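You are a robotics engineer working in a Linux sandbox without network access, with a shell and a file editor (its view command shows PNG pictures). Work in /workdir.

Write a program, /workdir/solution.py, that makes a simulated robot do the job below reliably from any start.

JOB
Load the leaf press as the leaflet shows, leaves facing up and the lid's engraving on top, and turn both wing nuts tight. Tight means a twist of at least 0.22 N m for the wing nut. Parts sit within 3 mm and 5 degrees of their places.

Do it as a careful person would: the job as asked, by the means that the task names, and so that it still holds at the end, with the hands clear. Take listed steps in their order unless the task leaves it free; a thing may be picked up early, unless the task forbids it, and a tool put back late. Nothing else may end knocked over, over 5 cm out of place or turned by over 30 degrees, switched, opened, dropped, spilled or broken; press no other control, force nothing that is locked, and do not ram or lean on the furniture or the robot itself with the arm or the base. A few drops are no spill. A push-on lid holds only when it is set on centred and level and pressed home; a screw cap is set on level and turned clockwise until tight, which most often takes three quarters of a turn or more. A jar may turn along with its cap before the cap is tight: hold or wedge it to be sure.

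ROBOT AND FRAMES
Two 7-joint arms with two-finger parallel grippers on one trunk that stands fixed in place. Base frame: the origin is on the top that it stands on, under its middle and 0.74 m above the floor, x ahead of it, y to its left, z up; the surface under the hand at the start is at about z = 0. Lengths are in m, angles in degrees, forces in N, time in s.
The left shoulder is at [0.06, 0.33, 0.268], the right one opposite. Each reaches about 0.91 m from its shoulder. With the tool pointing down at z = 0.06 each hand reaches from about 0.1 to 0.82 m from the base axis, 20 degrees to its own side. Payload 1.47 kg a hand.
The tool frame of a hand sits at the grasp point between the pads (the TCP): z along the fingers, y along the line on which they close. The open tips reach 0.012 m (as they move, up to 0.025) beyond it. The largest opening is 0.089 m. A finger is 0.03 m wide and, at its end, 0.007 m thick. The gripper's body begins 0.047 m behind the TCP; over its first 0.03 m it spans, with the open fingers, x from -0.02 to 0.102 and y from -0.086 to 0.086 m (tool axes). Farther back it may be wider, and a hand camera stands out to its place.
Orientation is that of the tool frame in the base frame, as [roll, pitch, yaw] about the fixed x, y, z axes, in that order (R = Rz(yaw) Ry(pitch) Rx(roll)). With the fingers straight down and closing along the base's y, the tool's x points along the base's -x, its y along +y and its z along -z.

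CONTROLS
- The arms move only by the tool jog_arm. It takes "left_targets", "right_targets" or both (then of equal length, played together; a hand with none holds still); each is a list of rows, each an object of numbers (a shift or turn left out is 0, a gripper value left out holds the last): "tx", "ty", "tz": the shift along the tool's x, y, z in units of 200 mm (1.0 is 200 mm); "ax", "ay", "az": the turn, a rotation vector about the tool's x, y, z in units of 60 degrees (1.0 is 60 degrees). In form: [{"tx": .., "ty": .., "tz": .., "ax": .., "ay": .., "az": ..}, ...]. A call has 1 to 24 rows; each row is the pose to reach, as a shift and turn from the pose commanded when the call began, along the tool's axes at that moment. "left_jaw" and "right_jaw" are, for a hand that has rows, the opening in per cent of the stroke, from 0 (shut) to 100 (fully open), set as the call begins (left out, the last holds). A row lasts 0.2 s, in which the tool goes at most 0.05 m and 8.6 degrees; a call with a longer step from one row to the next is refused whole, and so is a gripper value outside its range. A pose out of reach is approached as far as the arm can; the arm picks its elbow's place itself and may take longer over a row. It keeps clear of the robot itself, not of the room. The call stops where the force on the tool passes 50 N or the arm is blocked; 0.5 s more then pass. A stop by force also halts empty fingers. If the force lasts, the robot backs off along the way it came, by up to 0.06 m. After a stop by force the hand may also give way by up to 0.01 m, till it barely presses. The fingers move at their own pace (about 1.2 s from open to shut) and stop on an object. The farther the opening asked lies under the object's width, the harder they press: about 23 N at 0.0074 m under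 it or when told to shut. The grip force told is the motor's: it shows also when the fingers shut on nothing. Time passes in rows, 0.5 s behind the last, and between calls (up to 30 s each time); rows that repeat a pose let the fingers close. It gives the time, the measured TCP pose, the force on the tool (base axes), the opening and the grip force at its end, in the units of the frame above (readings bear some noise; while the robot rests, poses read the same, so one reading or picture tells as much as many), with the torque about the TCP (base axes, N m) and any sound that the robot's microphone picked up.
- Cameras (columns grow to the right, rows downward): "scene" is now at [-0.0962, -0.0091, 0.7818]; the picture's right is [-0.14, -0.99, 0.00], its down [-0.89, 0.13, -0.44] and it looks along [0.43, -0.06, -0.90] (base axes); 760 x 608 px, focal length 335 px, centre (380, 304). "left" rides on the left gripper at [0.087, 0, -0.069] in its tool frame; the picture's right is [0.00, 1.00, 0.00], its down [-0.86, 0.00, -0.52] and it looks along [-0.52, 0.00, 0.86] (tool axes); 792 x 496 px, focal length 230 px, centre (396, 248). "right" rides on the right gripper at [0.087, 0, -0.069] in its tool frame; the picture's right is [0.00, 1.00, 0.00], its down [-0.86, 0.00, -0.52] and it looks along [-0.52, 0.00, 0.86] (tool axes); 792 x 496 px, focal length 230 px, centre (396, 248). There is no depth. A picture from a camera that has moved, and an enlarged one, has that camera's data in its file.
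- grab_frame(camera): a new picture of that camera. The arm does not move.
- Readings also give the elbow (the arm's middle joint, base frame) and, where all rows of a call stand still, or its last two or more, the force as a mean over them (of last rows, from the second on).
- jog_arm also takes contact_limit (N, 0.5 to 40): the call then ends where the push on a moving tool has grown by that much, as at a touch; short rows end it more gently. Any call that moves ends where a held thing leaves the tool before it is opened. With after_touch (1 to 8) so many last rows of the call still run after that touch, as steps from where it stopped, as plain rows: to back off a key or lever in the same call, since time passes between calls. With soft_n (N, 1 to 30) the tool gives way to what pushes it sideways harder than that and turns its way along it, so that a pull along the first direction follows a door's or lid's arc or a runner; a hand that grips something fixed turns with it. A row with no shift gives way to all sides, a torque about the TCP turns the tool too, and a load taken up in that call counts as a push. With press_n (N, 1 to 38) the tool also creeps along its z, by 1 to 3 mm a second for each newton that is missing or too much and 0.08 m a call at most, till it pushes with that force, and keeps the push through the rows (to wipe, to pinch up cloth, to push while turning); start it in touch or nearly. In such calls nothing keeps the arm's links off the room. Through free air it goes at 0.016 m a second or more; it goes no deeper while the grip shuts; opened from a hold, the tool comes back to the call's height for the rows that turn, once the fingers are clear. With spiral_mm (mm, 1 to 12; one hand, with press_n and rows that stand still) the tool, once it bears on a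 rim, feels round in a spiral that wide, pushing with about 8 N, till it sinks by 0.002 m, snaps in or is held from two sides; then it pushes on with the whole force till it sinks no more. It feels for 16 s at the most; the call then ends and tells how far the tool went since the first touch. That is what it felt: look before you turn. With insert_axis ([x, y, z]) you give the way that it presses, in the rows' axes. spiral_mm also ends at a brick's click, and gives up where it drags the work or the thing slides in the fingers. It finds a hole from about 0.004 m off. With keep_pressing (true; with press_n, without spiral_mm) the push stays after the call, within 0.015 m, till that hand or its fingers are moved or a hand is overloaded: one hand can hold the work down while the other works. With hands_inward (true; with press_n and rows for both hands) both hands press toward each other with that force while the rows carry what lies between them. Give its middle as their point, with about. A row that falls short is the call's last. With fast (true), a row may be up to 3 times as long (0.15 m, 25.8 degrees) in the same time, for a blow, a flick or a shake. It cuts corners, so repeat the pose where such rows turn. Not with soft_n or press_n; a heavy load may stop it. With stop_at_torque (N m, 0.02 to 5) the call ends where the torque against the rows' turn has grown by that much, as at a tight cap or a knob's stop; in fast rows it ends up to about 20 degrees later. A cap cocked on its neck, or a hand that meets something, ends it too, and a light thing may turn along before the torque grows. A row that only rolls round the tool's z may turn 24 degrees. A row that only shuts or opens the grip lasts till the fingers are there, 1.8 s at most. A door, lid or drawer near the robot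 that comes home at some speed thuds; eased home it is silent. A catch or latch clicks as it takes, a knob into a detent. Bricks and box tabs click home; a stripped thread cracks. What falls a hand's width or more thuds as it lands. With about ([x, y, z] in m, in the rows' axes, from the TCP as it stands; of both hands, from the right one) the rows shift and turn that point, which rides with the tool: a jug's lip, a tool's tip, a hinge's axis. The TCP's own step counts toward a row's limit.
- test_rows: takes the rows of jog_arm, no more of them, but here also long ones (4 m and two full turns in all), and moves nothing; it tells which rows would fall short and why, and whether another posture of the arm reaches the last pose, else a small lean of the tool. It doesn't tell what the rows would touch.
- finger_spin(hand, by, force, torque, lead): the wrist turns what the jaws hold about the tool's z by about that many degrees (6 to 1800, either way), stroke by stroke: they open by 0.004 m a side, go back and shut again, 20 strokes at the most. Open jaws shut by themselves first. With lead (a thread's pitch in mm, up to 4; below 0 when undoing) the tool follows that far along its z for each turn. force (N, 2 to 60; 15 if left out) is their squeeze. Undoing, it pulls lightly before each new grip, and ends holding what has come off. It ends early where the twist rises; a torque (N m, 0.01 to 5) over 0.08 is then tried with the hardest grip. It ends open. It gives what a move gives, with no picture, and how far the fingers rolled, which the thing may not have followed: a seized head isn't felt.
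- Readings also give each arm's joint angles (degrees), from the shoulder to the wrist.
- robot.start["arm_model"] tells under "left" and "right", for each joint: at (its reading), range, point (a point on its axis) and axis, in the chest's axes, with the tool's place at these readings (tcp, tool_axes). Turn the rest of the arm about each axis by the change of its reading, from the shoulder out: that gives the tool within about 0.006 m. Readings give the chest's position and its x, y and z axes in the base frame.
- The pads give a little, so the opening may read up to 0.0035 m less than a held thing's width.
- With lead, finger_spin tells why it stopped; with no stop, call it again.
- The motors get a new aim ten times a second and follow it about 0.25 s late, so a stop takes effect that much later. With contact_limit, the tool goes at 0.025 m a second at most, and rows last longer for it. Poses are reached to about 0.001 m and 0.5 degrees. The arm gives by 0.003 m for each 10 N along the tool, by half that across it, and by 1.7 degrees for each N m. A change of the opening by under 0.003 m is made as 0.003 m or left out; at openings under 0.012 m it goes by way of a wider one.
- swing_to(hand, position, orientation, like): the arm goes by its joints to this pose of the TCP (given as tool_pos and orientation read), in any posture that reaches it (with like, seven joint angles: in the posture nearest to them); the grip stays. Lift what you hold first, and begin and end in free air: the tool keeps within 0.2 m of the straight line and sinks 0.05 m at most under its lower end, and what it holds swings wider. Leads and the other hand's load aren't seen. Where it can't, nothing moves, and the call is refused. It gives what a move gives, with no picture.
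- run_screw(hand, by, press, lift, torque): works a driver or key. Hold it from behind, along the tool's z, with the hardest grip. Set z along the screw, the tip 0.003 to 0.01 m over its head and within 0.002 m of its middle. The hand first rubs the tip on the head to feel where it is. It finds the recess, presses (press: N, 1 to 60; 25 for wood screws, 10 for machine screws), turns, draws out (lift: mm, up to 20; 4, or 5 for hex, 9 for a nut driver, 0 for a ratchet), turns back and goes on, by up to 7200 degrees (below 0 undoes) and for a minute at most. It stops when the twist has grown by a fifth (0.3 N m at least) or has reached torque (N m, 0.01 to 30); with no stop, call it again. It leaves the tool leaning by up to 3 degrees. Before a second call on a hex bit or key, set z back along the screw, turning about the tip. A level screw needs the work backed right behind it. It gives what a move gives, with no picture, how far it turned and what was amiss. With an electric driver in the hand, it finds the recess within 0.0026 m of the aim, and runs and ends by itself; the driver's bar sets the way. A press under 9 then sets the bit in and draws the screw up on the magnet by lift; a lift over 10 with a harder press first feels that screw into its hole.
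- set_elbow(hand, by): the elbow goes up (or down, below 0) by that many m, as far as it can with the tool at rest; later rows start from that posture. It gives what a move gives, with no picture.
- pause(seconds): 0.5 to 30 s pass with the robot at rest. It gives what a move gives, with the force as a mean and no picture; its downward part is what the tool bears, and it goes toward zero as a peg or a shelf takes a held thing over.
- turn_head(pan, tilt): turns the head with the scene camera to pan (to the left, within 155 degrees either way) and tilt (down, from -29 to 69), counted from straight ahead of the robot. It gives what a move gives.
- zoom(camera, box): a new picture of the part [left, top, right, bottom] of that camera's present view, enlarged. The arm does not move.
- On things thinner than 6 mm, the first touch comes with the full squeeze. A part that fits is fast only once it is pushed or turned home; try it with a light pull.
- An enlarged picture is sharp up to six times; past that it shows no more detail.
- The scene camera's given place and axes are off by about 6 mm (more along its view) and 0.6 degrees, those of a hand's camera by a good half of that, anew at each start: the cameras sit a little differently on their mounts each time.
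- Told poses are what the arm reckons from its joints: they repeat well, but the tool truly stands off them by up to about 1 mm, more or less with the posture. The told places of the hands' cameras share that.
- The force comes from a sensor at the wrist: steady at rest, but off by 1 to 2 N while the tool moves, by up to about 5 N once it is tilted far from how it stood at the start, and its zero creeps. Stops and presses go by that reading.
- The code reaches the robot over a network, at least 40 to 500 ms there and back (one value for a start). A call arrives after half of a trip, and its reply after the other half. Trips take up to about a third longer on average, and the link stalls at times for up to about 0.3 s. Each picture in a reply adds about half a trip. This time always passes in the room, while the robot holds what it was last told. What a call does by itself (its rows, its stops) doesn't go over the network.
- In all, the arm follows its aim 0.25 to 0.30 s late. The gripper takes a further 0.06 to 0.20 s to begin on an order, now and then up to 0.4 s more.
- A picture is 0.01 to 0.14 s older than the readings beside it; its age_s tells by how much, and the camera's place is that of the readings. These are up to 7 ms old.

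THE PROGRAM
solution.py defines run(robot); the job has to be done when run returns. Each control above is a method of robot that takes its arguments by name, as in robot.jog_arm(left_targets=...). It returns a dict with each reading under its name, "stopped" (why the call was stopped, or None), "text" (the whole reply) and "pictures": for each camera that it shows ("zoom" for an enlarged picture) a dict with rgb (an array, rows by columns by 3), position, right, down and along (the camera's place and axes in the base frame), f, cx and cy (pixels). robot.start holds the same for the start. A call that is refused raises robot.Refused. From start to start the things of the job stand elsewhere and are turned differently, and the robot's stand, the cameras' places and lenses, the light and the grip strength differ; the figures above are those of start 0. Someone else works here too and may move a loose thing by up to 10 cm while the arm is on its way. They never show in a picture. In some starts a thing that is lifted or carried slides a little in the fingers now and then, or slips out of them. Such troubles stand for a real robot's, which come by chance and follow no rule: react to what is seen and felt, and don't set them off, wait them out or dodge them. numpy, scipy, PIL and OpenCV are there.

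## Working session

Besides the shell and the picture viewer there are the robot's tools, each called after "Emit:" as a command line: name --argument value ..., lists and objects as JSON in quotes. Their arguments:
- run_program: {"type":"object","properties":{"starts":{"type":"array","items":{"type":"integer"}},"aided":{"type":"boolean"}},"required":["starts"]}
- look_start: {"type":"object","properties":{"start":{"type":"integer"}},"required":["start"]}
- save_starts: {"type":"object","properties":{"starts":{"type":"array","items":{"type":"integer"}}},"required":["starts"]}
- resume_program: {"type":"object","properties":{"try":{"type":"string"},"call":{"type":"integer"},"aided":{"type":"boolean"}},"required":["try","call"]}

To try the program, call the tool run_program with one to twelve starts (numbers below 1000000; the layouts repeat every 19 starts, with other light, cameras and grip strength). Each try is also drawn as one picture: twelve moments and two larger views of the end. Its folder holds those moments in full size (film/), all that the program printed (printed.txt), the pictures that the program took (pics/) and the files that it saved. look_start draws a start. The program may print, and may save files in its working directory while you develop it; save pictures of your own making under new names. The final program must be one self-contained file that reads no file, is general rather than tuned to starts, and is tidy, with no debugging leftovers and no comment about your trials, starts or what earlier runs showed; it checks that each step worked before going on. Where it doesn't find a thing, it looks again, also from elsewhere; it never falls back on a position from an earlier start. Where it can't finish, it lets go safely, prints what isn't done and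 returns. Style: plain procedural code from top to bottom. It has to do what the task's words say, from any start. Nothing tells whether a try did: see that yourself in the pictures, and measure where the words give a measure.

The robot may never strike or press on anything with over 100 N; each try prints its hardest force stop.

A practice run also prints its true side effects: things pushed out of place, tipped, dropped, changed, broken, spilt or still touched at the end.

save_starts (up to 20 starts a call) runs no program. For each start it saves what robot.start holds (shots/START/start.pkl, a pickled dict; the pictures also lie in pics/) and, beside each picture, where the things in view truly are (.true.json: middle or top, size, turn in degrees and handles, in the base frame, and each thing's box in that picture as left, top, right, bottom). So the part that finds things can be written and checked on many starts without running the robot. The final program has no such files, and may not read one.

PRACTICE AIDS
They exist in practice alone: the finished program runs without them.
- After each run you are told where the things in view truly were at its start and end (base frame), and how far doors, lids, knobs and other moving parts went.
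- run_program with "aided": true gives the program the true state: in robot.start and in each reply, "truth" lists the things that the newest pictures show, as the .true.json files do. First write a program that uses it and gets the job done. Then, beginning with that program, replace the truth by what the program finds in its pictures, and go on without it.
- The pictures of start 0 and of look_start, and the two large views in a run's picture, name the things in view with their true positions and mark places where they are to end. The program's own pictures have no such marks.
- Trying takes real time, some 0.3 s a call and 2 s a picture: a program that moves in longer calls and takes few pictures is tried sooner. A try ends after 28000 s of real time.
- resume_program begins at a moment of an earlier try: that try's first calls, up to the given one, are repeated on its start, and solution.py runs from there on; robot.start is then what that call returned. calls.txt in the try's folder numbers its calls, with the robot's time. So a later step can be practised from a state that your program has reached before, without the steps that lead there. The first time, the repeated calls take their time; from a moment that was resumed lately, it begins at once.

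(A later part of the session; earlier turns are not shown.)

```bash
cd /workdir/my; wc -l parts/*.py; cat build.sh; cat parts/g_move.py
```

```text
   69 parts/a_head.py
   57 parts/b_pics.py
   94 parts/c_plates.py
  102 parts/d_edges.py
  102 parts/e_nuts.py
   49 parts/f_round.py
  353 parts/g_move.py
  312 parts/h_stock.py
  318 parts/i_handle.py
  478 parts/j_job.py
 1934 total
#!/bin/bash
cd /workdir/my; cat parts/*.py > ../solution.py
for f in "$@"; do cat $f >> ../solution.py; done
python -m pyflakes ../solution.py 2>/dev/null; python -c "import ast;ast.parse(open('/workdir/solution.py').read())"; wc -l ../solution.py
# ---------------------------------------------------------------- moving the arms

class Trouble(Exception):
    """A step didn't work out."""


class OutOfReach(Trouble):
    """An arm can't get where it should."""


def control(name, **arguments):
    try:
        reply = getattr(state["robot"], name)(**arguments)
    except state["robot"].Refused as refusal:
        raise Trouble(f"{name} was refused: {refusal}") from None
    state.update((key, value) for key, value in reply.items() if key.startswith(tuple(SIDE)))
    return reply


def pointing_down(at, yaw, tilt=0, roll=0):
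    """A tool pose. Its camera side faces away from the yaw's direction, and a tilt raises that side."""
    return {"at": np.array(at, float), "axes": turn("z", yaw) @ turn("y", 180 + tilt) @ turn("x", roll)}


def yaw_of(pose):
    return heading(pose["axes"][:, 1]) - 90


def offset(pose, shift):
    return dict(pose, at=pose["at"] + shift)


def backed_off(pose, distance):
    return offset(pose, -distance * pose["axes"][:, 2])


def from_shoulder(hand, at):
    """Distance and bearing of a place from the hand's shoulder, seen from above."""
    way = at[:2] - SHOULDER[hand]
    return np.hypot(*way), heading(way)


def wrist_angle(hand, pose):
    """About where the arm's last joint stands at a pose, in the usual posture."""
    return SIDE[hand] * wrap(yaw_of(pose) - from_shoulder(hand, pose["at"])[1] - 180)


def crowding(pose):
    """0 where the wrist is well away from the columns that carry the arms; at over 2 neither arm gets there."""
    return max(0.21 - min(from_shoulder(hand, backed_off(pose, 0.27)["at"])[0] for hand in SIDE), 0) / 0.03


def path(hand, goals, stride=0.04, angle=7.5):
    """Poses through the goals. The wrist turns the way that its joint allows; near the shoulder the way curves round it."""
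    start, wrist, poses = tool(hand), state[hand + "_joint angles"][6], []
    for leg, goal in enumerate(goals):
        ends = np.array([from_shoulder(hand, pose["at"]) for pose in (start, goal)])
        spin = wrap(yaw_of(goal) - yaw_of(start))
        wrist += SIDE[hand] * (spin - ends[1, 1] + ends[0, 1])
        if abs(wrist) > 180:
            spin, wrist = spin - SIDE[hand] * np.sign(wrist) * 360, wrap(wrist)
        lean = Rotation.from_matrix(start["axes"].T @ turn("z", -spin) @ goal["axes"]).as_rotvec()
        line = np.linspace(start["at"], goal["at"], 50)
        outward = line[:, :2] - SHOULDER[hand]
        line[:, :2] += outward * np.maximum(np.linspace(*np.minimum(ends[:, 0], 0.29), 50) / np.hypot(*outward.T) - 1, 0)[:, None]
        along = np.r_[0, np.cumsum(np.linalg.norm(np.diff(line, axis=0), axis=1) + 1e-9)]
        if along[-1] < 0.001 and abs(spin) + np.degrees(np.linalg.norm(lean)) < 0.5 and goal is not goals[-1]:
            continue
        rolls = along[-1] < 0.002 and np.linalg.norm(lean) < 0.01 and goal["axes"][2, 2] < -0.9998
        count = int(max(along[-1] / stride, np.hypot(spin, np.degrees(np.linalg.norm(lean))) / (max(angle, 18) if rolls else angle))) + 1
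        poses += [{"at": np.array([np.interp(part * along[-1], along, coordinate) for coordinate in line.T]), "leg": leg,
                   "axes": turn("z", part * spin) @ start["axes"] @ Rotation.from_rotvec(part * lean).as_matrix()}
                  for part in np.arange(1, count + 1) / count]
        start = goal
    return poses


def rows(hand, poses):
    start, last, result = tool(hand), np.zeros(3), []
    for pose in poses:
        spin = Rotation.from_matrix(start["axes"].T @ pose["axes"]).as_rotvec(degrees=True)
        last = min(spin, spin * (1 - 360 / max(np.linalg.norm(spin), 1)), key=lambda way: np.linalg.norm(way - last))
        result.append(dict(zip(("tx", "ty", "tz", "ax", "ay", "az"), np.r_[to_local(start, pose["at"]) / 0.2, last / 60].tolist())))
    return {hand + "_targets": result}


def jog(hand, poses, opening=None, **options):
    """Plays the poses as rows and tells why they were stopped, if they were."""
    if opening is not None:
        options[hand + "_jaw"] = float(np.clip(100 * opening / FULL_OPENING, 0, 100))
    return control("jog_arm", **rows(hand, poses), **options)["stopped"]


def reachable(hand, goals):
    poses = path(hand, goals, 0.2, 45)
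    return len(poses) <= 24 and "every row is in reach" in control("test_rows", **rows(hand, poses))["text"]


def move(hand, goals, opening=None):
    """Goes through the goals in as many calls as that takes, and tries once more where the arm falls short."""
    shortfalls = 0
    while shortfalls < 2:
        poses = path(hand, goals)
        part = (poses + poses[-1:] * 2)[:24]
        stop = jog(hand, part, opening)
        if stop:
            raise Trouble(f"the {hand} arm was stopped: {stop}")
        here = tool(hand)
        gaps = [np.linalg.norm(here["at"] - pose["at"]) + 0.03 * np.linalg.norm(here["axes"] - pose["axes"]) for pose in part]
        if len(poses) < 23 and gaps[-1] < 0.005:
            return
        shortfalls += len(poses) < 23 or gaps[-1] > 0.015
        goals = goals[part[np.argmin(gaps)]["leg"]:]
    raise OutOfReach(f"the {hand} arm fell short")


def lift(hand, pose):
    """Goes up to a pose. An arm that is cramped on the way gets its elbow up, and the hand comes a little forward."""
    try:
        move(hand, [pose])
    except OutOfReach:
        control("set_elbow", hand=hand, by=0.3)
        move(hand, [offset(pose, [0.04, 0, 0])])


def turning_place(hand, pose):
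    """The pose moved to the nearest place where the hand can swing round, clear of the leaflet, the columns and the mast."""
    spots = grid(pose["at"], 0.25, 0.01).reshape(-1, 3)
    own, other, mast = (np.hypot(*(spots[:, :2] - foot).T) for foot in (SHOULDER[hand], SHOULDER[other_than(hand)], (0, 0)))
    free = (spots[:, 0] <= state["turning_line"]) & (spots[:, 0] > 0.15) & (own > 0.28) & (other > 0.27) & (mast > 0.21)
    spot = spots[np.argmin(np.linalg.norm(spots - pose["at"], axis=1) + ~free + np.maximum(own - 0.68, 0))]
    return dict(pose, at=spot) if state["held"] and state["held"]["thing"]["kind"] in THICK else pointing_down(spot, yaw_of(pose))


def route(hand, goal, height=CARRY_HEIGHT, start=None):
    """Goals that lead up, across and down to a pose. Wide turns are made where there is room for them."""
    start = start or tool(hand)
    above = [offset(pose, UP * max(height - pose["at"][2], 0)) for pose in (start, goal)]
    turning = abs(wrap(yaw_of(goal) - yaw_of(start))) > 25 or abs(wrist_angle(hand, goal) - wrist_angle(hand, start)) > 180
    return [above[0], *[turning_place(hand, pose) for pose in above if turning], above[1], goal]


def raise_elbow(hand):
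    """On long ways the elbow tends to sink toward the mast, where the arm would block itself."""
    inward = turn("z", from_shoulder(hand, tool(hand)["at"])[1] - 90 * SIDE[hand])[:2, 0]
    for allowed in (0.11, 0.07, 0.07, 0.07):
        if (state[hand + "_elbow"][:2] - SHOULDER[hand]) @ inward < allowed:
            return
        control("set_elbow", hand=hand, by=0.3)


def travel(hand, goal, opening=None, height=CARRY_HEIGHT):
    goals = route(hand, goal, height)
    if goals[0]["at"][2] > tool(hand)["at"][2] + 0.003:
        lift(hand, goals[0])
    move(hand, goals[1:], opening)
    if goal["at"][2] > CARRY_HEIGHT - 0.001 and lean_of(goal) > 160:
        raise_elbow(hand)


def align(hand, pose, tolerance=0.00035):
    """Corrects the small error with which a pose is reached."""
    for _ in range(5):
        here = tool(hand)
        if np.hypot(*(here["at"] - pose["at"])[:2]) < tolerance and abs(wrap(yaw_of(here) - yaw_of(pose))) < 600 * tolerance:
            return
        jog(hand, path(hand, [pose]) + [pose] * 4)


def feel(hand, shift, limit, stride=0.001):
    """Moves straight on by shift, in short rows, till the push grows by limit. Tells whether it touched."""
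    start = tool(hand)
    count = min(int(np.linalg.norm(shift) / stride) + 1, 24)
    return bool(jog(hand, [offset(start, shift * part / count) for part in range(1, count + 1)], contact_limit=limit))


def set_jaws(hand, opening):
    jog(hand, [tool(hand)], opening)
    return state[hand + "_opening"]


def park(hand):
    """Takes the hand aside, high up, and puts the arm into its usual posture."""
    pose = pointing_down([0.3, 0.42, 0.34] if hand == "left" else [0.25, -0.78, 0.3], 90 * SIDE[hand])
    like = [15, -48, -20, 134, -15, 92, -90] if hand == "left" else [25, -25, -83, 103, -26, 80, -145]
    if np.linalg.norm(tool(hand)["at"] - pose["at"]) < 0.01 and state[hand + "_joint angles"][5] > 0:
        return
    try:
        travel(hand, pose, height=0.15)
    except Trouble:
        if tool(hand)["at"][2] < CARRY_HEIGHT - 0.005:
            raise
    for _ in range(5):
        with suppress(Trouble):
            return control("swing_to", hand=hand, position=pose["at"].tolist(), like=like,
                           orientation=Rotation.from_matrix(pose["axes"]).as_euler("xyz", degrees=True).tolist())
    if np.linalg.norm(tool(hand)["at"] - pose["at"]) > 0.01:
        raise OutOfReach(f"the {hand} hand can't be taken aside")


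def other_than(hand):
    return "left" if hand == "right" else "right"


def use(hand):
    """Gets the other hand out of the way, and this one out of a posture with its wrist flipped over."""
    park(other_than(hand))
    if state[hand + "_joint angles"][5] < 0 and not state["held"]:
        park(hand)


def hands_for(at):
    """The hands that may reach a place, the better one first. Close to its shoulder an arm is cramped."""
    distance = {hand: from_shoulder(hand, at)[0] for hand in SIDE}
    hands = sorted(SIDE, key=lambda hand: distance[hand] if distance[hand] > 0.2 else 0.7)
    return hands[:1] + [hand for hand in hands[1:] if distance[hand] < 0.76]


# ---------------------------------------------------------------- room for the gripper

def fingertip(opening):
    """How far the fingertips reach beyond the TCP at an opening."""
    return np.interp(opening, [0, 0.013, 0.022, 0.036, 0.053, 0.071, 0.089], [0.0243, 0.0252, 0.0253, 0.0245, 0.0223, 0.0185, 0.0125])


def floor_height(points):
    on_board = np.all(np.abs(to_local(state["board"], points)[..., :2]) < (BOARD_WIDTH / 2, BOARD_LENGTH / 2), -1)
    return on_board * BOARD_TOP


def riser_places():
    return from_local(state["board"], [(x, y, RISER_TOP - BOARD_TOP) for x in (-0.098, 0, 0.098) for y in (-0.212, 0.212)])


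def bolt_tips(press):
    return from_local(press, [(end * BOLT_SPACING / 2, 0, BOLT_HEIGHT - THICK["base"]) for end in (-1, 1)])


def nut_middle(press, end):
    """Where the middle of the nut on a bolt is, going by how far it has been turned."""
    return bolt_tips(press)[end] + UP * (NUT_HEIGHT / 2 - PITCH * min(state["nuts_on"].get(end, 0), FREE_TURN) / 360)


def disc(centre, radius):
    spots = grid(np.zeros(3), radius, radius / 4).reshape(-1, 3)
    return centre + spots[np.linalg.norm(spots, axis=1) <= radius]


def top_points(thing):
    """Points on what a thing shows from above. A plate's or washer's place is the middle of its top face."""
    if thing["kind"] == "nut":
        return from_local(thing, NUT[:, :3])
    if thing["kind"] == "washer":
        return disc(thing["at"], WASHER_SIZE / 2)
    points = from_local(thing, grid(np.zeros(3), (LENGTH / 2, WIDTH / 2), 0.0045).reshape(-1, 3))
    if thing["kind"] != "base":
        return points
    return np.vstack([points + UP * state["stack"], *(disc(tip, 0.003) for tip in bolt_tips(thing)),
                      *(disc(nut_middle(thing, end) + UP * NUT_HEIGHT / 2, 0.017) for end in state["nuts_on"])])


def obstacles(near, without=None):
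    """Points on all that stands about a place: things, risers, pegs, the leaflet, the robot's feet and the floor."""
    board, leaflet = state["board"], state["leaflet"]
    parts = [top_points(thing) for thing in state["things"] if thing is not without]
    bar = grid(np.zeros(3), (0.02, 0.005), 0.005).reshape(-1, 3) @ board["axes"].T
    parts += [place + bar + end * board["axes"][:, 1] for place in riser_places() for end in (-0.045, 0.045)]
    parts += [grid(from_local(board, [-0.095, y, 0.009]), 0.005, 0.005).reshape(-1, 3) for y in (-0.026, 0.026)]
    parts.append(from_local(leaflet, [(0.364 * z, y, z) for z in np.arange(0, 0.27, 0.008) for y in np.arange(-0.5, 0.7, 0.01)]))
    parts += [disc(np.r_[foot, z], radius + 0.02 * (z < 0.02)) for z in (0.015, 0.08, 0.15, 0.22, 0.3, 0.45)
              for foot, radius in ((SHOULDER["left"], 0.045), (SHOULDER["right"], 0.045), ((0, 0), 0.03)) if z <= 0.3 or radius < 0.04]
    for half, step in ((0.06, 0.002), (0.21, 0.005 if without and without["kind"] in THICK else 0.02)):
        floor = grid(near * [1, 1, 0], half, step).reshape(-1, 3)
        parts.append(floor + np.outer(floor_height(floor), UP))
    points = np.vstack(parts)
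    return points[np.hypot(*(points - near)[:, :2].T) < 0.3]


def room(pose, points, opening, width=0.0, margin=0.002):
    """How much farther the gripper could go along its z (below 0: it is too deep) while closing from opening to width."""
    x, y, z = to_local(pose, points).T
    y, tip = np.abs(y), fingertip(width)
    boxes = [(-0.015, 0.015, width / 2, opening / 2 + thick, tip - rise) for thick, rise in ((0.007, 0), (0.014, 0.017), (0.019, 0.039), (0.033, 0.05))]
    boxes += [(-0.025, 0.025, 0, opening / 2 + 0.04, -0.044), (-0.04, 0.105, 0, 0.05, -0.044), (-0.055, 0.125, 0, 0.055, -0.075)]
    return min(np.min(z[(x > back - margin) & (x < front + margin) & (y > inner - margin) & (y < outer + margin)], initial=1) - end
               for back, front, inner, outer, end in boxes)


# ---------------------------------------------------------------- looking

def photo(hand, box=None):
    """A picture from a hand's camera, or of a part of its view, once the arm has settled."""
    if state.get("settled") != (hand, state[hand + "_joint angles"]):
        control("pause", seconds=0.8)
        state["settled"] = (hand, state[hand + "_joint angles"])
    reply = control("grab_frame", camera=hand) if box is None else control("zoom", camera=hand, box=[float(edge) for edge in box])
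    return make_view(hand, *reply["pictures"].values())


def view_from(hand, pose):
    """What the hand's camera would be at a pose of the tool."""
    axes, f, centre = state["lens"][hand]
    return {"hand": hand, "f": f, "centre": centre, "told_at": from_local(pose, state["camera"][hand]), "told_axes": pose["axes"] @ axes}


def close_up(hand, point, half):
    """An enlarged picture of the level square that reaches half (m) to either side of a point."""
    view = view_from(hand, tool(hand))
    corners, centre = project(view, grid(point, half, half).reshape(-1, 3)), view["centre"]
    size = centre * np.clip(np.max(np.ptp(corners, axis=0) / centre) / 2, 1 / 6, 1)
    middle = np.clip((corners.min(0) + corners.max(0)) / 2, size, 2 * centre - size)
    return photo(hand, np.r_[middle - size, middle + size])


def shows(view, points):
    """Whether all the points lie in the picture and clear of the fingers."""
    right, down = (project(view, points) - view["centre"]).T
    return np.abs(right).max() < view["centre"][0] and -view["centre"][1] < down.min() and down.max() < 0.15 * view["f"]


def with_eye_at(hand, eye, yaw):
    pose = pointing_down(eye, yaw)
    return offset(pose, -pose["axes"] @ state["camera"][hand])


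def go_to_first(hand, poses, opening=None):
    """Travels to the first of these poses that is clear and in reach."""
    tried = 0
    for pose in poses:
        if from_shoulder(hand, pose["at"])[0] > 0.22 and crowding(pose) < 1.5 and room(pose, obstacles(pose["at"]), FULL_OPENING, margin=0.01) > 0.015:
            if reachable(hand, route(hand, pose)):
                return travel(hand, pose, opening)
            tried += 1
            if tried > 25:
                break
    raise OutOfReach(f"the {hand} hand can't get where it would look from")


def look_down_on(hand, point, height, behind=0.0, avoid=(), yaws=range(0, 360, 30), whole=None):
    """Brings the camera as nearly over a point as it can, or so far past it, away from the places to avoid and with the whole in view."""
    use(hand)
    options, yaw_now = [], yaw_of(tool(hand))
    for yaw in yaws:
        for shift in grid(np.zeros(3), 0.5 * height, height / 8).reshape(-1, 3):
            eye = point + UP * height + shift - behind * turn("z", yaw)[:, 0]
            pose = with_eye_at(hand, eye, yaw)
            ahead = (point - eye) @ pose["axes"][:, 0] / height
            if -0.55 < ahead < 0.06 and all(np.linalg.norm(eye - other) > 0.36 * height for other in avoid):
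                cut_off = whole is not None and not shows(view_from(hand, pose), whole)
                options.append((np.linalg.norm(shift) + 0.0002 * (abs(wrist_angle(hand, pose)) + abs(wrap(yaw - yaw_now))) + cut_off, pose))
    go_to_first(hand, [pose for _, pose in sorted(options, key=lambda option: option[0])])
```

```bash
cd /workdir/my; cat parts/h_stock.py
```

```text
# ---------------------------------------------------------------- where things are

def loose(kind):
    return [thing for thing in state["things"] if thing["kind"] == kind]


def missing(kind):
    return len(loose(kind)) < state["needed"].count(kind)


def forget(thing):
    state["things"] = [other for other in state["things"] if other is not thing]
    state["searched"].discard(thing["kind"])


def lost(thing):
    forget(thing)
    return Trouble(f"the {thing['kind']} isn't where it was")


def level(at, axes):
    return {"at": np.array(at, float), "axes": turn("z", heading(axes[:, 0]))}


def lean_of(thing):
    return np.degrees(np.arccos(np.clip(thing["axes"][2, 2], -1, 1)))


def stack_top():
    return offset(loose("base")[0], UP * state["stack"])


def gap_to(plate, point):
    """How far a point lies outside a plate, seen from above."""
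    return np.linalg.norm(np.maximum(np.abs(to_local(level(plate["at"], plate["axes"]), point)[:2]) - (LENGTH / 2, WIDTH / 2), 0))


def overviews():
    """Views of the whole table, from one place after another."""
    middle = state["board"]["at"][1] if "board" in state else -0.15
    for hand, x, y, z, yaw in (("right", 0.42, -0.04, 0.46, 180), ("left", 0.42, 0.12, 0.46, 180),
                               ("right", 0.27, 0.0, 0.42, -90), ("left", 0.24, 0.08, 0.42, 90), ("right", 0.36, -0.15, 0.42, 180)):
        use(hand)
        pose = with_eye_at(hand, [x, middle + y, z], yaw)
        if reachable(hand, route(hand, pose)):
            travel(hand, pose, FULL_OPENING)
            views = [photo(hand)]
            width, height = 2 * views[0]["centre"]
            boxes = [np.array([left, top, left + 0.38, top + 0.38]) * [width, height, width, height] for left in (0.13, 0.49) for top in (0, 0.24)]
            yield views + [photo(hand, box) for box in boxes]


def find_leaflet(views):
    """The line along which the leaflet stands: the nearest long white edge beyond the board."""
    best = (0.3, level(state["board"]["at"] * [1, 1, 0] + [0.17, 0, 0], np.eye(3)))
    for yaw in np.arange(-6, 6.1, 0.5):
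        frame = level(state["board"]["at"] * [1, 1, 0] + [0.21, 0, 0], turn("z", yaw))
        points = from_local(frame, grid(np.zeros(3), (0.055, 0.12), 0.001))
        white = colour_masks(top_view(views, points))["plain"].mean(1)
        for index in range(10, len(white) - 6):
            score = white[index:index + 6].mean() - white[index - 10:index - 1].mean() - 0.004 * index
            if score > best[0]:
                best = (score, dict(frame, at=points[index, points.shape[1] // 2]))
    return best[1]


def on_ground(views, place):
    """Whether mostly board or wood lies round a place, short of the leaflet and off the robot's feet."""
    masks = colour_masks(top_view(views, grid(place, 0.034, 0.002)))
    ground = np.maximum(masks["teal"], 2 * masks["wood"]) > 0.5
    feet = [np.hypot(*(place[:2] - foot)) for foot in (*SHOULDER.values(), (0, 0))]
    return ground.mean() > 0.42 and min(feet) > 0.085 and to_local(state["leaflet"], place)[0] < -0.005


def sightings(views, kind):
    """What may be a thing of this kind in views of the whole table, the likeliest first."""
    middle, half = state["board"]["at"] * [1, 1, 0] - [0.035, 0, 0], (0.24, 0.44)
    on_lid = [stack_top()] if state["top"] == "lid" and loose("base") else []
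    if kind == "nut":
        found = find_nut_spots(views, middle + 0.012 * UP, half)
        found += [spot for lid in on_lid for spot in find_nut_spots(views, lid["at"] + 0.008 * UP, 0.1)
                  if gap_to(lid, spot["at"]) == 0 and np.linalg.norm(spot["at"] - lid["at"]) < 0.055]
        return sorted((spot for spot in found if on_ground(views, spot["at"])), key=lambda spot: -spot["score"])[:6]
    if kind == "washer":
        found = find_washers(views, middle + 0.02 * UP, half)
        found += [spot for lid in on_lid for spot in find_washers(views, lid["at"] + WASHER_THICK * UP, 0.1) if gap_to(lid, spot["at"]) == 0]
        return sorted((spot for spot in found if spot["score"] > 0.55 and on_ground(views, spot["at"])), key=lambda spot: -spot["score"])
    found = []
    for height in (0.022, 0.06):
        if height not in views[0]:
            views[0][height] = find_plates(views, middle + height * UP, half)
        found += [plate for plate in views[0][height] if plate["kind"] == (state["top"] if kind == "base" else kind)
                  and to_local(state["leaflet"], plate["at"])[0] < 0]
    if kind != "base":
        found = [dict(plate, at=along_ray(camera(views[0])["at"], plate["at"], max(plate["at"][2], RISER_TOP + THICK[kind]))) for plate in found]
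    return [dict(plate, kind=kind) for plate in sorted(found, key=lambda plate: -plate["score"])]


def is_known(thing, eye):
    """Whether a sighting is only another look at something already noted."""
    def distance_to(point):
        return np.linalg.norm(along_ray(eye, point, thing["at"][2]) - thing["at"])

    for other in state["things"]:
        distance = distance_to(other["at"])
        if other["kind"] == thing["kind"] and distance < 0.02:
            return True
        if thing["kind"] in ("nut", "washer"):
            if other["kind"] == "washer" and distance < 0.017:
                return True
            if other["kind"] in ("red", "yellow", "green", "felt") and gap_to(other, thing["at"]) == 0:
                return True
            if other["kind"] == "base" and min(distance_to(tip - drop * UP) for tip in bolt_tips(other) for drop in (0, 0.01, 0.02, 0.03)) < 0.017:
                return True
    return False


def take_stock(kinds):
    """Looks over the table for the missing things of these kinds, unless that has just been in vain."""
    kinds = [kind for kind in dict.fromkeys(kinds) if missing(kind) and kind not in state["searched"]]
    for views in overviews() if kinds else ():
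        state["board"] = find_board(views) or state["board"]
        if "seen" not in state["leaflet"]:
            state["leaflet"] = dict(find_leaflet(views), seen=True)
        for kind in filter(missing, kinds):
            for thing in sightings(views, kind):
                if missing(kind) and not is_known(thing, camera(views[0])["at"]):
                    state["things"].append(thing)
                    try:
                        if kind in ("base", "nut"):
                            examine(thing)
                    except Trouble:
                        forget(thing)
        if not any(map(missing, kinds)):
            break
    state["searched"].update(filter(missing, kinds))


def find(kind):
    """The loose things of a kind, of which there has to be one."""
    if not loose(kind):
        state["searched"].discard(kind)
    take_stock([kind])
    if not loose(kind):
        raise Trouble(f"can't find the {kind}")
    return loose(kind)


def examine(thing, hand=None):
    """Measures a thing's pose from close by, with the other hand if this one gets no view. A thing that isn't there is forgotten."""
    measure = {"base": examine_press, "washer": examine_washer, "nut": examine_nut}.get(thing["kind"], examine_plate)
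    hand = hand or hands_for(thing["at"])[0]
    try:
        measure(hand, thing)
    except OutOfReach:
        measure(other_than(hand), thing)


def in_place(view, plate, beyond, way):
    """Whether a view shows the part of a plate's outline that lies beyond a point where it is expected."""
    shape = outline(LENGTH, WIDTH)
    shape = shape[(from_local(plate, shape[:, :3]) - beyond) @ way > 0]
    return support(view, fit_outline([view], plate, shape, (0.003,), (0.002, 0.002, 0.001, 0.01, 0.01, 0.02)), shape, 0.002) >= 0.3


def merit(view, plate):
    """Up to 2: how well a view bears out a plate's outline as a whole, and its worse half."""
    shape = outline(LENGTH, WIDTH)
    gaps = edge_gaps(view, plate, find_edges(view, plate, shape, 0.0015), 0)
    return np.sum(np.abs(gaps) < 0.0006) / len(shape) + min(support(view, plate, shape[shape[:, 0] * end > 0], 0.0015) for end in (-1, 1))


def fit_leaning(views, found, eye):
    """The pose in which a plate that may lean any way, found roughly from an eye, suits several views best."""
    shape, leeway = outline(LENGTH, WIDTH), (0.02, 0.02, 0.015, 0.2, 0.2, 0.2)
    fits = [{"at": along_ray(eye, found["at"], height), "axes": found["axes"] @ turn("xy", (roll, pitch))}
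            for height, roll, pitch in product((0.02, 0.04, 0.06), (-50, -25, 0, 25, 50), (-10, 0, 10))]
    for part, reaches, count in ((shape[::3], (0.009, 0.005), 12), (shape, (0.005, 0.003, 0.0015), 1)):
        fits = sorted((fit_outline(views, fit, part, reaches, leeway) for fit in fits), key=lambda fit: -fit["support"])[:count]
    return fits[0]


def plate_in_view(hand, plate, kind, heights, yaws=range(0, 360, 30)):
    """The pose of the plate at a place, or None. Unless it plainly lies level at one of the heights, it is looked at from more sides."""
    whole, views, sighted, fits = from_local(plate, [(x, y, 0) for x in (-0.108, 0.108) for y in (-0.04, 0.04)]), [], [], []
    while len(views) < (3 if sighted else 2):
        try:
            look_down_on(hand, plate["at"], 0.23, 0.05, [camera(view)["at"] for view in views], yaws, whole)
        except OutOfReach:
            if not views:
                raise
            break
        view = close_up(hand, plate["at"], 0.13)
        views.append(view)
        for found in find_plates([view], plate["at"], 0.16):
            if found["kind"] == kind and np.linalg.norm(found["at"] - plate["at"]) < 0.045:
                sighted.append((found, camera(view)["at"]))
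                fits += [fit_level([view], dict(found, at=along_ray(camera(view)["at"], found["at"], height)), outline(LENGTH, WIDTH),
                                   (0.009, 0.005, 0.003, 0.0015)) for height in heights]
        best = max(fits, key=lambda fit: merit(view, fit), default=None)
        if best and merit(view, best) > 1.35:
            return {"at": best["at"], "axes": best["axes"]}
    if not sighted:
        return None
    leaning = fit_leaning(views, *max(sighted, key=lambda sighting: sighting[0]["score"]))
    best = max([*fits, leaning], key=lambda fit: np.mean([merit(view, fit) for view in views]) - 0.15 * (fit is leaning))
    return {"at": best["at"], "axes": best["axes"]} if max(merit(view, best) for view in views) > 0.75 else None


def examine_plate(hand, plate):
    floors = [0, BOARD_TOP, RISER_TOP] + [stack_top()["at"][2] for press in loose("base") if gap_to(press, plate["at"]) == 0]
    found = plate_in_view(hand, plate, plate["kind"], THICK[plate["kind"]] + np.array(floors))
    if found is None:
        raise lost(plate)
    plate.update(found)


def bolt_from_above(hand, tip):
    look_down_on(hand, tip, 0.15)
    return find_bolt(close_up(hand, tip, 0.012), tip, 0.005, 0.1)


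def examine_press(hand, press):
    """Finds the press by the outline of its top plate, and exactly by the tips of its free bolts."""
    heights, on_board = THICK["base"] + state["stack"] + np.array([0, BOARD_TOP]), floor_height(press["at"]) > 0
    yaws = [90 * SIDE[hand] + change for change in (0, -45, 45)] if on_board else range(0, 360, 30)
    top = plate_in_view(hand, dict(press, at=np.r_[press["at"][:2], heights[int(on_board)]]), state["top"], heights, yaws)
    if top is not None:
        press.update(at=top["at"] - state["stack"] * top["axes"][:, 2], axes=top["axes"] @ turn("z", 180 * (top["axes"][1, 0] < 0)))
    elif "seen_by" not in press:
        raise lost(press)
    tips, free = bolt_tips(press), [end for end in (0, 1) if end not in state["nuts_on"]]
    found = {end: find_bolt(close_up(hand, tips[end], 0.012), tips[end], 0.004, 0.07) for end in free}
    found = {end: bolt_from_above(hand, tips[end]) if tip is None else tip for end, tip in found.items()}
    seen = [end for end, tip in found.items() if tip is not None]
    if len(seen) < (max(len(free), 1) if top is None else state["top"] in ("base", "felt")):
        raise lost(press)
    if len(seen) == 2:
        if abs(np.linalg.norm(found[1] - found[0]) - BOLT_SPACING) > 0.003:
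            raise lost(press)
        press["axes"] = turn("z", heading(found[1] - found[0]) - heading(tips[1] - tips[0])) @ press["axes"]
    if seen:
        press["at"] = press["at"] + np.mean([found[end] - bolt_tips(press)[end] for end in seen], 0)
    press["seen_by"] = hand


def washer_in_view(hand, place):
    """Looks straight down at a place and returns the pose of the washer there, or None."""
    look_down_on(hand, place, 0.17)
    views = [close_up(hand, place, 0.03)]
    found = [washer for washer in find_washers(views, place, 0.03) if washer["score"] > 0.45]
    if not found:
        return None
    rim = np.array([(WASHER_SIZE / 2 * x, WASHER_SIZE / 2 * y, 0, x, y, 0) for x, y, _ in (turn("z", angle)[:, 0] for angle in range(0, 360, 6))])
    found = fit_level(views, found[0], rim, (0.0015, 0.0008))
    return {"at": found["at"], "axes": np.eye(3)}


def examine_washer(hand, washer):
    pegs = from_local(state["board"], [(-0.095, y, 0.009) for y in (-0.026, 0.026)])
    on_peg = np.hypot(*(pegs - washer["at"])[:, :2].T).min() < 0.012
    floor = stack_top()["at"][2] if washer["at"][2] > 0.045 else pegs[0, 2] if on_peg else floor_height(washer["at"])
    found = washer_in_view(hand, np.r_[washer["at"][:2], floor + WASHER_THICK])
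    if found is None:
        raise lost(washer)
    washer.update(found)


def examine_nut(hand, nut):
    """Looks at a nut's place from three sides."""
    floors = floor_height(grid(nut["at"], 0.022, 0.022)) if nut["at"][2] < 0.045 else stack_top()["at"][2:]
    place, views = np.r_[nut["at"][:2], floors.mean() + 0.007], []
    for _ in range(3):
        look_down_on(hand, place, 0.25, avoid=[camera(view)["at"] for view in views])
        views.append(close_up(hand, place, 0.04))
    found = fit_nut(views, place, (floors.min(), floors.max()))
    taken = any(np.linalg.norm(other["at"] - found["at"]) < 0.012 for other in state["things"] if other is not nut)
    if taken or found["score"] < 50:
        raise lost(nut)
    nut.update(found)


def prepare(hand):
    """Balances the colours of a hand's camera and finds how it sits, from the plates on that hand's side."""
    for eye in ((0.42, -0.19, 0.46), (0.42, -0.05, 0.46), (0.4, -0.3, 0.46)):
        use(hand)
        pose = with_eye_at(hand, np.add(eye, (0, 0.15 if hand == "left" else 0, 0)), 180)
        if not reachable(hand, route(hand, pose)):
            continue
        travel(hand, pose, FULL_OPENING)
        view = photo(hand)
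        balance_colours(view)
        board = find_board([view])
        if board is None:
            continue
        state.update(board=board, turning_line=board["at"][0] + 0.03, leaflet=level(board["at"] * [1, 1, 0] + [0.17, 0, 0], np.eye(3)))
        places = riser_places()[(SIDE[hand] + 1) // 2::2]
        plates = [dict(plate, at=np.r_[plate["at"][:2], RISER_TOP + THICK[plate["kind"]]])
                  for plate in find_plates([view], places[1] + 0.006 * UP, (0.17, 0.14))
                  if plate["kind"] != "base" and np.hypot(*(places - plate["at"])[:, :2].T).min() < 0.02]
        if len(plates) < 2:
            continue
        views = []
        for x, y, z, yaw in ((0.03, 0, 0.26, 180), (0.05, -0.1, 0.26, 90), (0.03, 0.07, 0.26, 25),
                             (0.03, -0.02, 0.14, 25), (0.07, 0.05, 0.14, 90), (0.03, -0.08, 0.14, 180)):
            travel(hand, pointing_down(np.r_[places[1, :2] + [x, y * SIDE[hand]], z], yaw * SIDE[hand]))
            views.append(photo(hand))
        if calibrate(views, plates) > 0.3:
            return
    raise Trouble(f"can't find the board and its plates with the {hand} camera")
```

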